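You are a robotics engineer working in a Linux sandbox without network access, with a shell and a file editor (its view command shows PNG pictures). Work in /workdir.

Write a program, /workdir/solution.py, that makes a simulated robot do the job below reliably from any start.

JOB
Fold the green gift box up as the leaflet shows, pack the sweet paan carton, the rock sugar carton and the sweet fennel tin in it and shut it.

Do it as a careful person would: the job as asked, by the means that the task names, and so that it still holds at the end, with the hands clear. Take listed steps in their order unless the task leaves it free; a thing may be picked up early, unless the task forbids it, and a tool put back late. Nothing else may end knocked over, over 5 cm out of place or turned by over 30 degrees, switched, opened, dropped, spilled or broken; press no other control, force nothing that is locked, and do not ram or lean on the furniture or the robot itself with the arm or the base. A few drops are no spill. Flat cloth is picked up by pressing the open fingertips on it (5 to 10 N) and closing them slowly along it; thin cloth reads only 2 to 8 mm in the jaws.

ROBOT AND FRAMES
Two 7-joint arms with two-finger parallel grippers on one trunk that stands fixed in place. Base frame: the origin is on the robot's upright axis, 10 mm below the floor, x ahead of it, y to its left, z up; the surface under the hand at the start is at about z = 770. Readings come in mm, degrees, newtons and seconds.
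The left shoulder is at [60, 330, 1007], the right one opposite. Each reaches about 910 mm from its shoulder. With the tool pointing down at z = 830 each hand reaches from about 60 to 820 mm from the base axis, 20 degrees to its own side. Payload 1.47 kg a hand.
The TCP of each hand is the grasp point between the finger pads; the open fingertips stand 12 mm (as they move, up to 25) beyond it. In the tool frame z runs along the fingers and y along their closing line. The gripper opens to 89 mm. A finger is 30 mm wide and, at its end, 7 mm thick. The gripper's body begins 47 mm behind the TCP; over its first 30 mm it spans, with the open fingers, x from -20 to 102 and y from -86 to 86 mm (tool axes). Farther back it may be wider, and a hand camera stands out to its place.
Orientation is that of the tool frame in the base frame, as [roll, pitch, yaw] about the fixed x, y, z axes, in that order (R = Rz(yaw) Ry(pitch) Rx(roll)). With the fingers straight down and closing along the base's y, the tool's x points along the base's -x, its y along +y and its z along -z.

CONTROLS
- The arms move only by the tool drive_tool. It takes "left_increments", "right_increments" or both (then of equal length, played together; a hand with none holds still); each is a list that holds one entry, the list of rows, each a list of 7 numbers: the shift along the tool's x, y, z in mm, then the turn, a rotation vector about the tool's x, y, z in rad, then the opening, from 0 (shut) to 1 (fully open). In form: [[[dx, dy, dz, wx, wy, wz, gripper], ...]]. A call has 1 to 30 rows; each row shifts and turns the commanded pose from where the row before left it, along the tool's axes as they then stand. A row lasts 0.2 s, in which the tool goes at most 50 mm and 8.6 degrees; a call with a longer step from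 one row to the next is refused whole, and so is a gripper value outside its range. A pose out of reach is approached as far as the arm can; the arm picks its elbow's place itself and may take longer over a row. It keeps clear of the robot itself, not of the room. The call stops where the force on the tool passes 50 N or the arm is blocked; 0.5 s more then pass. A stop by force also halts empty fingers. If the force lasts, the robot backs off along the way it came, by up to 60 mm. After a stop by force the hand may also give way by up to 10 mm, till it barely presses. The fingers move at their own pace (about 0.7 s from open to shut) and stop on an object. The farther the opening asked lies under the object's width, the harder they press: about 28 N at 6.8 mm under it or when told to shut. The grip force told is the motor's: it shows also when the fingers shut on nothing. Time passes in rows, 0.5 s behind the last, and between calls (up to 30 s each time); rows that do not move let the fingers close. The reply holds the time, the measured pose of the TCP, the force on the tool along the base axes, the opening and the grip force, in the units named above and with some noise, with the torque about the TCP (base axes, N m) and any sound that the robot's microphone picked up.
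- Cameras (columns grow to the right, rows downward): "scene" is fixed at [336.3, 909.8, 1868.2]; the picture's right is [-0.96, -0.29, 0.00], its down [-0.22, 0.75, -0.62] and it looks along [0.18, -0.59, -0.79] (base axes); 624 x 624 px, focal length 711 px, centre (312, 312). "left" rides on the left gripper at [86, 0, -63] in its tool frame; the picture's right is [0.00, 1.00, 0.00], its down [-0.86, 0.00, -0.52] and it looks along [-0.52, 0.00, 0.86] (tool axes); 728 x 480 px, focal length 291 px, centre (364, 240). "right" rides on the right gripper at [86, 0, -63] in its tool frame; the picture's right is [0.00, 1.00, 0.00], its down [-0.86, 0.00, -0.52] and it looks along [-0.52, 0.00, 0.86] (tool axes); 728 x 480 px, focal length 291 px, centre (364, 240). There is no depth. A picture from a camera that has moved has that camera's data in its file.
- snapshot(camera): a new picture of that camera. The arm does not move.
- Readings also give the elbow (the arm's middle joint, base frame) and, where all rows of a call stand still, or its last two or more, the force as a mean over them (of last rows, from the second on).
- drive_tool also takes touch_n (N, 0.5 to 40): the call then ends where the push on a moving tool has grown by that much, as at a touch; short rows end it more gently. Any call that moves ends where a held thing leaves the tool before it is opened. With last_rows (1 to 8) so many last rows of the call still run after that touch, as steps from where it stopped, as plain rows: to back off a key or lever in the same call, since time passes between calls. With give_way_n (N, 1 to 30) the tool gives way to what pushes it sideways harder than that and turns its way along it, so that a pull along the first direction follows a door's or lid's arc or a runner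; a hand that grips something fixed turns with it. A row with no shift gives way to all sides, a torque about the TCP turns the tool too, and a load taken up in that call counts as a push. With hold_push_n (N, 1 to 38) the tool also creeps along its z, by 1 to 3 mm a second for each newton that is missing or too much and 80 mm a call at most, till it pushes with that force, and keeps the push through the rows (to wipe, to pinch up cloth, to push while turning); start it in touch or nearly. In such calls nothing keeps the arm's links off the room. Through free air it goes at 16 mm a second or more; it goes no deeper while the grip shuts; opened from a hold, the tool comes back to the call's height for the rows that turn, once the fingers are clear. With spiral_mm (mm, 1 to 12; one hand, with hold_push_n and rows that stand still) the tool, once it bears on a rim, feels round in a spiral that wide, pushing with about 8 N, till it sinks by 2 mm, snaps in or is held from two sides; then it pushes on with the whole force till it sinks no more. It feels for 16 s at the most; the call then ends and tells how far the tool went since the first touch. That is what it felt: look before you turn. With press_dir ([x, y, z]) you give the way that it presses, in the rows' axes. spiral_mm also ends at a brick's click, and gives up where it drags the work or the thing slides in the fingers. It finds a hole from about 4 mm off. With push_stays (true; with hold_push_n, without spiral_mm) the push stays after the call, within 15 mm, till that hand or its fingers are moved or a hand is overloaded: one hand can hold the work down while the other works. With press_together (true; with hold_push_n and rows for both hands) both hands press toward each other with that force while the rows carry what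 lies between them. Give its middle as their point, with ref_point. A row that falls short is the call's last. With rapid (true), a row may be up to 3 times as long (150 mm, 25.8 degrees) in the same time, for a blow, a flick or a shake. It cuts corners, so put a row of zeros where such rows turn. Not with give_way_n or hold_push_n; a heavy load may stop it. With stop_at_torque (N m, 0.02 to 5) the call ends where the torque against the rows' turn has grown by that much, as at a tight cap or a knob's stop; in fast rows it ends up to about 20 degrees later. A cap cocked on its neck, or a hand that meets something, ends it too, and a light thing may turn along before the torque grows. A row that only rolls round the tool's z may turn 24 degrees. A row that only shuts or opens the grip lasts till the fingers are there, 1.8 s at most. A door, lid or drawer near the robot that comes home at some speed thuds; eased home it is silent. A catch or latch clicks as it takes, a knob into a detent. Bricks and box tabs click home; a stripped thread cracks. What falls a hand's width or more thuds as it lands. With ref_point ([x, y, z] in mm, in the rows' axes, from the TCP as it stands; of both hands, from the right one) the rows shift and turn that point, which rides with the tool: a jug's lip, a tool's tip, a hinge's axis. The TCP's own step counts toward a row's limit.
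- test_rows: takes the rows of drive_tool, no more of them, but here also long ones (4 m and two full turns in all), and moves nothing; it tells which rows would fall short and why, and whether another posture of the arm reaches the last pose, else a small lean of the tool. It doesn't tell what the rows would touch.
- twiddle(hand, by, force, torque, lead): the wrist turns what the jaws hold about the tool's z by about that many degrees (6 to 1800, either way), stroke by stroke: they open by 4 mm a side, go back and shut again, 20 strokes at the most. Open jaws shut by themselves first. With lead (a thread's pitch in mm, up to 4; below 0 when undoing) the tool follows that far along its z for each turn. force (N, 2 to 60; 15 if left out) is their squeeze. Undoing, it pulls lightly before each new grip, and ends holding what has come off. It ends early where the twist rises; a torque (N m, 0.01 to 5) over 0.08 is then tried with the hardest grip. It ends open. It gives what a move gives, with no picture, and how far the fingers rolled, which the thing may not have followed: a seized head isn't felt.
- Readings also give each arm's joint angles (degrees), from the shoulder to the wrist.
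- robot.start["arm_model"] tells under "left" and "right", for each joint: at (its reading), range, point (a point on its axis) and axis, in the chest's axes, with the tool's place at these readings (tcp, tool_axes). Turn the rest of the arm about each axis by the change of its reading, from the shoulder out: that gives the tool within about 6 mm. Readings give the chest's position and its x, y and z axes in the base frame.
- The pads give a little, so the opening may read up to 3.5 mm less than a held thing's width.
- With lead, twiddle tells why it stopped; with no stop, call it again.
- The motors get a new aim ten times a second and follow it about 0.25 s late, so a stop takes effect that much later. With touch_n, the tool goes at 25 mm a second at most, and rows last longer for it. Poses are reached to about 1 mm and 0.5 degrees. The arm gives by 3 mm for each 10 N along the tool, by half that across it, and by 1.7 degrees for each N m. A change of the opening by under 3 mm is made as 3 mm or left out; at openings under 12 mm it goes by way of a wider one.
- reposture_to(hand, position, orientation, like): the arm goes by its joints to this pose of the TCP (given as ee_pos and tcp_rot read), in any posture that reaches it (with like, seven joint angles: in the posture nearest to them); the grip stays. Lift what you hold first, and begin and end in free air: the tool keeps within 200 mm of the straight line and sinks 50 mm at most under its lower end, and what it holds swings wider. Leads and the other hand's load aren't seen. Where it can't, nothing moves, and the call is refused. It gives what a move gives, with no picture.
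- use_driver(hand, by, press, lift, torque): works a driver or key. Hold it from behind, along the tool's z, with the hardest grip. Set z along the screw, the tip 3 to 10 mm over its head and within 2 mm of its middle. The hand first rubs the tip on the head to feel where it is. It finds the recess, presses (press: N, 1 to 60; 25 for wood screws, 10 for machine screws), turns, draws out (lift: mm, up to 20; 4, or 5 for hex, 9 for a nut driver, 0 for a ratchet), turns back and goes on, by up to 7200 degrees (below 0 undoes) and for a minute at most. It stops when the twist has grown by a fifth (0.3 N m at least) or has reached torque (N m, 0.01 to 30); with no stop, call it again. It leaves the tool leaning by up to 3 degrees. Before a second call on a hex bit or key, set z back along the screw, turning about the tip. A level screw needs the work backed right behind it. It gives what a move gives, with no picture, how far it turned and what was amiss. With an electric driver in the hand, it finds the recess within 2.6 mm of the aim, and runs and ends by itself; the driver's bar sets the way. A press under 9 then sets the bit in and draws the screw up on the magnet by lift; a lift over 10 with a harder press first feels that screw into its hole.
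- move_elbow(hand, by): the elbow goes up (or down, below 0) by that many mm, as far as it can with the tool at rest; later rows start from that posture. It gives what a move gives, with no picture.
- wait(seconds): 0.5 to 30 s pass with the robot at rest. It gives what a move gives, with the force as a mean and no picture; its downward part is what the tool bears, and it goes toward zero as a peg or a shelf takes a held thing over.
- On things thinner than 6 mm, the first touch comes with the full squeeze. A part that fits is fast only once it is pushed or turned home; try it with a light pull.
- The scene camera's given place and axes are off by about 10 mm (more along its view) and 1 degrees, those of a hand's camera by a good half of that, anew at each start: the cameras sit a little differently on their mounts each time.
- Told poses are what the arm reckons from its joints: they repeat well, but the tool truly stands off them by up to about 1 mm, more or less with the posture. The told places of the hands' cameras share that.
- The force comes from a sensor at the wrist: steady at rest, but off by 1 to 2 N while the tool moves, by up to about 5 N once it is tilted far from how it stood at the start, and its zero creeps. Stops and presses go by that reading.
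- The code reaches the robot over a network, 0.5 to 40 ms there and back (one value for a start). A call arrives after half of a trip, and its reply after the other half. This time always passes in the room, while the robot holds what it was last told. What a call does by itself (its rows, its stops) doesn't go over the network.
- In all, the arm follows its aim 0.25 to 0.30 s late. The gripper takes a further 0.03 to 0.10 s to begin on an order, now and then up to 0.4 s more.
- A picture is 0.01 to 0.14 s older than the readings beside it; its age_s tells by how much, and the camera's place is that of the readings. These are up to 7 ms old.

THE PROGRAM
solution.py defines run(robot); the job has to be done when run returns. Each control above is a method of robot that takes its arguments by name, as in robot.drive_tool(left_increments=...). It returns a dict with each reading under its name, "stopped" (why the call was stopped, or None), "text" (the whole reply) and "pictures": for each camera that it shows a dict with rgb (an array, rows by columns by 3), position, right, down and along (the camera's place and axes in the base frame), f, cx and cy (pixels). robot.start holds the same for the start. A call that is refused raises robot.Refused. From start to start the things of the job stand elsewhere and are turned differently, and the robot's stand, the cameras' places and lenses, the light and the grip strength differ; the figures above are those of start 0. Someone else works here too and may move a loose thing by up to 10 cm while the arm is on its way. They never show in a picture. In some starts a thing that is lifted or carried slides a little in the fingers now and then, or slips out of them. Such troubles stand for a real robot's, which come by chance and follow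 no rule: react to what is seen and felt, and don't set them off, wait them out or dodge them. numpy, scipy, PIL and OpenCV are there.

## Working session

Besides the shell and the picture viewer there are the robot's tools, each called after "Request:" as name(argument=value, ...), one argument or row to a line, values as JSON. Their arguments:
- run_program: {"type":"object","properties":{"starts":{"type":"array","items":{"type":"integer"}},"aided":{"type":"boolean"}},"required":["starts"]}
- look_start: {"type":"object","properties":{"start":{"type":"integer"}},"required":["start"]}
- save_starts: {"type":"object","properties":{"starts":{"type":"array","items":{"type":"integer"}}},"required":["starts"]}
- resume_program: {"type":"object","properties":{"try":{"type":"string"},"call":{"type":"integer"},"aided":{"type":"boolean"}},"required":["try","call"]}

Start 0 reads:
time_s: 0.0
left_ee_pos: [340.9, 193.2, 1113.1]
left_tcp_rot: [180.0, 0.0, -179.9]
left_ft_force: [0.0, 0.0, 0.0]
left_torque: [0.0, 0.0, 0.0]
left_width: 88.8
left_grip_force: 0.1
left_joint angles: [68.5, -37.2, -27.9, 120.8, -16.5, 92.9, -135.1]
left_elbow: [31.9, 468.9, 1268.0]
right_ee_pos: [377.4, -105.0, 1079.1]
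right_tcp_rot: [180.0, 0.0, 180.0]
right_ft_force: [0.0, 0.0, 0.0]
right_torque: [0.0, 0.0, 0.0]
right_width: 88.8
right_grip_force: 0.0
right_joint angles: [50.3, -17.9, -12.5, 116.3, -3.9, 81.2, -141.1]
right_elbow: [42.1, -368.9, 1302.1]
chest position: [0.0, 0.0, 1007.0]
chest axes: [[1.0, 0.0, 0.0], [0.0, 1.0, 0.0], [0.0, 0.0, 1.0]]
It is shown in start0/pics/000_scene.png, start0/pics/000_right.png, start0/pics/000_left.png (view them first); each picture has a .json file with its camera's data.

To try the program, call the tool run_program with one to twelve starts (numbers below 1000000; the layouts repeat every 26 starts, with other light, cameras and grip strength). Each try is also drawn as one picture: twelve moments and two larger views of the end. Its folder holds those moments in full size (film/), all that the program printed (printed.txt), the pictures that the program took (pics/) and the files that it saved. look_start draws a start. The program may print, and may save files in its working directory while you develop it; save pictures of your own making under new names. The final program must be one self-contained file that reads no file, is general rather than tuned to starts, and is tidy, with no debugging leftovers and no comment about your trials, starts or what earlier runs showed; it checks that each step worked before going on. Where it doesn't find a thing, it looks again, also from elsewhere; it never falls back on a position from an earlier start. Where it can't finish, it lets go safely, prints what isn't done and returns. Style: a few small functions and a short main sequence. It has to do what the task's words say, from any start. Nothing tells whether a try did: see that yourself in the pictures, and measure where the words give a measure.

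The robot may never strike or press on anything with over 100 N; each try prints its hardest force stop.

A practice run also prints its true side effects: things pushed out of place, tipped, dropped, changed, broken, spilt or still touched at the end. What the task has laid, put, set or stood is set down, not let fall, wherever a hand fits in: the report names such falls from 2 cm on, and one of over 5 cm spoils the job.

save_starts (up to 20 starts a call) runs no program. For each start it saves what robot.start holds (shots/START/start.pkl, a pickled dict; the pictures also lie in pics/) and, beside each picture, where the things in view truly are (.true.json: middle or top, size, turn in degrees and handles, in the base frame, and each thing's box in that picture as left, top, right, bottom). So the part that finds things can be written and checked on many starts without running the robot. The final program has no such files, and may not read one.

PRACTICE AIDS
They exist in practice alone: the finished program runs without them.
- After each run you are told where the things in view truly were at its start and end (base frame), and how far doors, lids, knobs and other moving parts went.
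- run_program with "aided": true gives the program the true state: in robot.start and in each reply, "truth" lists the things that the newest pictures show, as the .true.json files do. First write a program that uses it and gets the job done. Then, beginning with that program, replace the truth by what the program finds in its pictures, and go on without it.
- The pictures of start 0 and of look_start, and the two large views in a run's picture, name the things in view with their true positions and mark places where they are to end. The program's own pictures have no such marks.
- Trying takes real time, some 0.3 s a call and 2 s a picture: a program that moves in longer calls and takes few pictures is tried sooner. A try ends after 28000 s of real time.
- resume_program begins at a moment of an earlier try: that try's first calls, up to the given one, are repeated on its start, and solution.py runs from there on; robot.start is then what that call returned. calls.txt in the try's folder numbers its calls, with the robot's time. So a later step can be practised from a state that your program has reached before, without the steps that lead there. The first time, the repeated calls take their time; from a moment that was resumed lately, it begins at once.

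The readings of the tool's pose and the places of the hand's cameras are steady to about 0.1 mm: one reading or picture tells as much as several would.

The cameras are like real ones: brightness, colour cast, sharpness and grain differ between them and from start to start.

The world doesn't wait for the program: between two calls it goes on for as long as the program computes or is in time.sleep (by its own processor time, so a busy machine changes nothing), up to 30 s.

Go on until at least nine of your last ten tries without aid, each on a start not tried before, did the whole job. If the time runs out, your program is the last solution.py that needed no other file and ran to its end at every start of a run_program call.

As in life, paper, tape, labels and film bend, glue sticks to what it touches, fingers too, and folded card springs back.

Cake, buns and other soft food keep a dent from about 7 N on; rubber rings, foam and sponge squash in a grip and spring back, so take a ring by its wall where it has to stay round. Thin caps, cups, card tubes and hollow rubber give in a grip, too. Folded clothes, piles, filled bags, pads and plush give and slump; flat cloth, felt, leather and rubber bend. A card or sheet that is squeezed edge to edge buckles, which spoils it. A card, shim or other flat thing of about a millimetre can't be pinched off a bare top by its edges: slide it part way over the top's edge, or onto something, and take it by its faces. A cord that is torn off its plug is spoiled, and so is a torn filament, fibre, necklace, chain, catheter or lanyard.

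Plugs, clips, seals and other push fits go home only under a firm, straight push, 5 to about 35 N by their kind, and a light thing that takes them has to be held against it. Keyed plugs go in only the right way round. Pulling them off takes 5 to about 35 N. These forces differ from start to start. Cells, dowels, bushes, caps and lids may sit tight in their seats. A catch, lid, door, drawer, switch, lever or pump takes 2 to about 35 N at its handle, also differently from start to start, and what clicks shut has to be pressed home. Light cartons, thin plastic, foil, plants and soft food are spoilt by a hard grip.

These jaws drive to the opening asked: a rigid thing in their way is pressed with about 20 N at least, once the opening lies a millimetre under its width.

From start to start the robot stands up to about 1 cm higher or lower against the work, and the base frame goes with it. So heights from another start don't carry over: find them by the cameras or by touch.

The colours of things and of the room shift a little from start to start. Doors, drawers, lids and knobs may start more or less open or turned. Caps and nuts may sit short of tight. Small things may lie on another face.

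```bash
cd /workdir; ls -laR . | head -50; for f in start0/pics/*.json; do echo $f; cat $f; echo; done; nproc; free -g; python3 -c "import cv2, scipy, numpy; print(cv2.__version__, scipy.__version__, numpy.__version__)"
```

```text
.:
total 16
drwxr-xr-x  4 agent agent 4096 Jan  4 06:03 .
drwxr-xr-x 22 root  root  4096 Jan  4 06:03 ..
drwxr-xr-x  2 agent agent 4096 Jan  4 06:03 pics
drwxr-xr-x  3 agent agent 4096 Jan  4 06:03 start0

./pics:
total 8
drwxr-xr-x 2 agent agent 4096 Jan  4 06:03 .
drwxr-xr-x 4 agent agent 4096 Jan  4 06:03 ..

./start0:
total 12
drwxr-xr-x 3 agent agent 4096 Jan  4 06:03 .
drwxr-xr-x 4 agent agent 4096 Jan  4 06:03 ..
drwxr-xr-x 2 agent agent 4096 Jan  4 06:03 pics

./start0/pics:
total 1772
drwxr-xr-x 2 agent agent   4096 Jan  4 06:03 .
drwxr-xr-x 3 agent agent   4096 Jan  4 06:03 ..
-rw-r--r-- 1 agent agent    195 Jan  1  1970 000_left.json
-rw-r--r-- 1 agent agent 541944 Jan  1  1970 000_left.png
-rw-r--r-- 1 agent agent    196 Jan  1  1970 000_right.json
-rw-r--r-- 1 agent agent 575519 Jan  1  1970 000_right.png
-rw-r--r-- 1 agent agent    197 Jan  1  1970 000_scene.json
-rw-r--r-- 1 agent agent 668485 Jan  1  1970 000_scene.png
start0/pics/000_left.json
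{"position": [254.3, 193.0, 1176.6], "right": [-0.0013, 1.0, -0.0011], "down": [0.8563, 0.0017, 0.5164], "along": [0.5164, -0.0003, -0.8563], "f": 290.7, "cx": 364.0, "cy": 240.0, "age_s": 0.115}
start0/pics/000_right.json
{"position": [290.7, -103.9, 1142.6], "right": [-0.0007, 1.0, -0.0024], "down": [0.8564, 0.0018, 0.5162], "along": [0.5162, -0.0017, -0.8564], "f": 290.7, "cx": 364.0, "cy": 240.0, "age_s": 0.109}
start0/pics/000_scene.json
{"position": [336.3, 909.8, 1868.2], "right": [-0.9583, -0.2858, 0.0], "down": [-0.2249, 0.7541, -0.6171], "along": [0.1764, -0.5913, -0.7869], "f": 710.9, "cx": 312.0, "cy": 312.0, "age_s": 0.094}
2
               total        used        free      shared  buff/cache   available
Mem:               3           0           3           0           0           3
Swap:              0           0           0
4.12.0 1.16.1 2.3.5
```

View /workdir/start0/pics/000_scene.png

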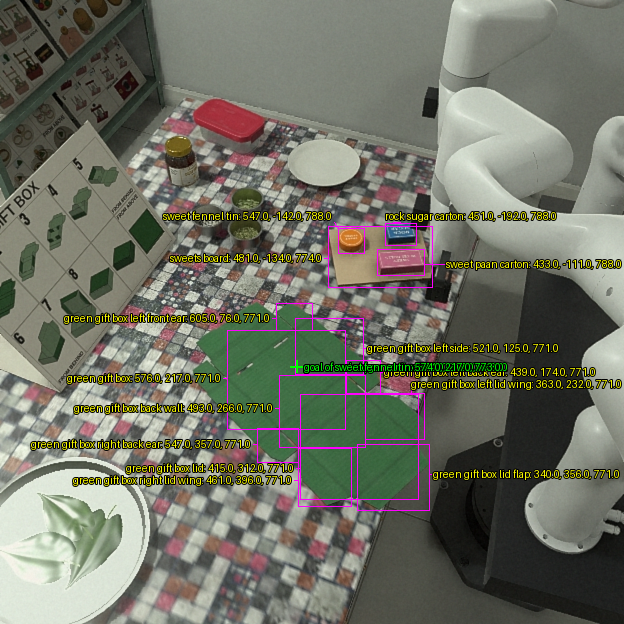

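View /workdir/start0/pics/000_right.png

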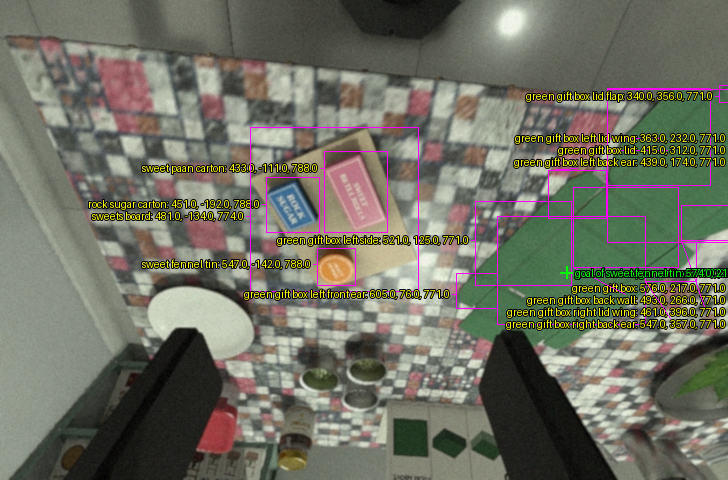

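View /workdir/start0/pics/000_left.png

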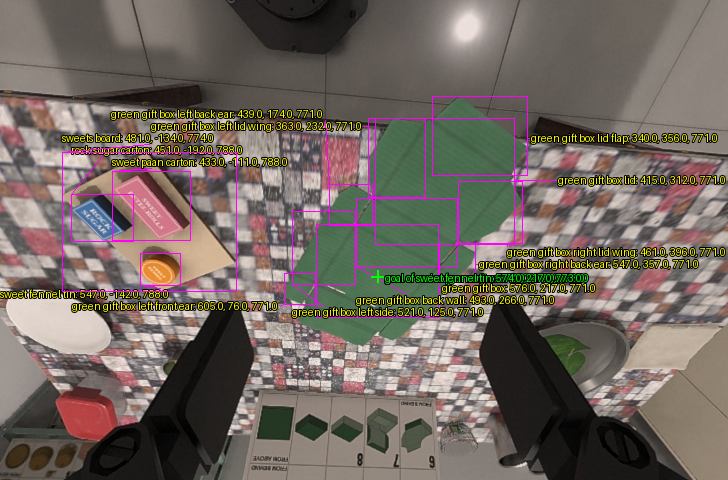

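Request:
save_starts(
  starts=[0,1,2,3,4,5,6,7,8,9,10,11,12],
)

```text
shots/0: start.pkl, pics/000_scene.true.json, pics/000_right.true.json, pics/000_left.true.json
shots/1: start.pkl, pics/000_scene.true.json, pics/000_right.true.json, pics/000_left.true.json
shots/2: start.pkl, pics/000_scene.true.json, pics/000_right.true.json, pics/000_left.true.json
shots/3: start.pkl, pics/000_scene.true.json, pics/000_right.true.json, pics/000_left.true.json
shots/4: start.pkl, pics/000_scene.true.json, pics/000_right.true.json, pics/000_left.true.json
shots/5: start.pkl, pics/000_scene.true.json, pics/000_right.true.json, pics/000_left.true.json
shots/6: start.pkl, pics/000_scene.true.json, pics/000_right.true.json, pics/000_left.true.json
shots/7: start.pkl, pics/000_scene.true.json, pics/000_right.true.json, pics/000_left.true.json
shots/8: start.pkl, pics/000_scene.true.json, pics/000_right.true.json, pics/000_left.true.json
shots/9: start.pkl, pics/000_scene.true.json, pics/000_right.true.json, pics/000_left.true.json
shots/10: start.pkl, pics/000_scene.true.json, pics/000_right.true.json, pics/000_left.true.json
shots/11: start.pkl, pics/000_scene.true.json, pics/000_right.true.json, pics/000_left.true.json
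shots/12: start.pkl, pics/000_scene.true.json, pics/000_right.true.json, pics/000_left.true.json
```

Request:
save_starts(
  starts=[13,14,15,16,17,18,19,20,21,22,23,24,25],
)

```text
shots/13: start.pkl, pics/000_scene.true.json, pics/000_right.true.json, pics/000_left.true.json
shots/14: start.pkl, pics/000_scene.true.json, pics/000_right.true.json, pics/000_left.true.json
shots/15: start.pkl, pics/000_scene.true.json, pics/000_right.true.json, pics/000_left.true.json
shots/16: start.pkl, pics/000_scene.true.json, pics/000_right.true.json, pics/000_left.true.json
shots/17: start.pkl, pics/000_scene.true.json, pics/000_right.true.json, pics/000_left.true.json
shots/18: start.pkl, pics/000_scene.true.json, pics/000_right.true.json, pics/000_left.true.json
shots/19: start.pkl, pics/000_scene.true.json, pics/000_right.true.json, pics/000_left.true.json
shots/20: start.pkl, pics/000_scene.true.json, pics/000_right.true.json, pics/000_left.true.json
shots/21: start.pkl, pics/000_scene.true.json, pics/000_right.true.json, pics/000_left.true.json
shots/22: start.pkl, pics/000_scene.true.json, pics/000_right.true.json, pics/000_left.true.json
shots/23: start.pkl, pics/000_scene.true.json, pics/000_right.true.json, pics/000_left.true.json
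shots/24: start.pkl, pics/000_scene.true.json, pics/000_right.true.json, pics/000_left.true.json
shots/25: start.pkl, pics/000_scene.true.json, pics/000_right.true.json, pics/000_left.true.json
```

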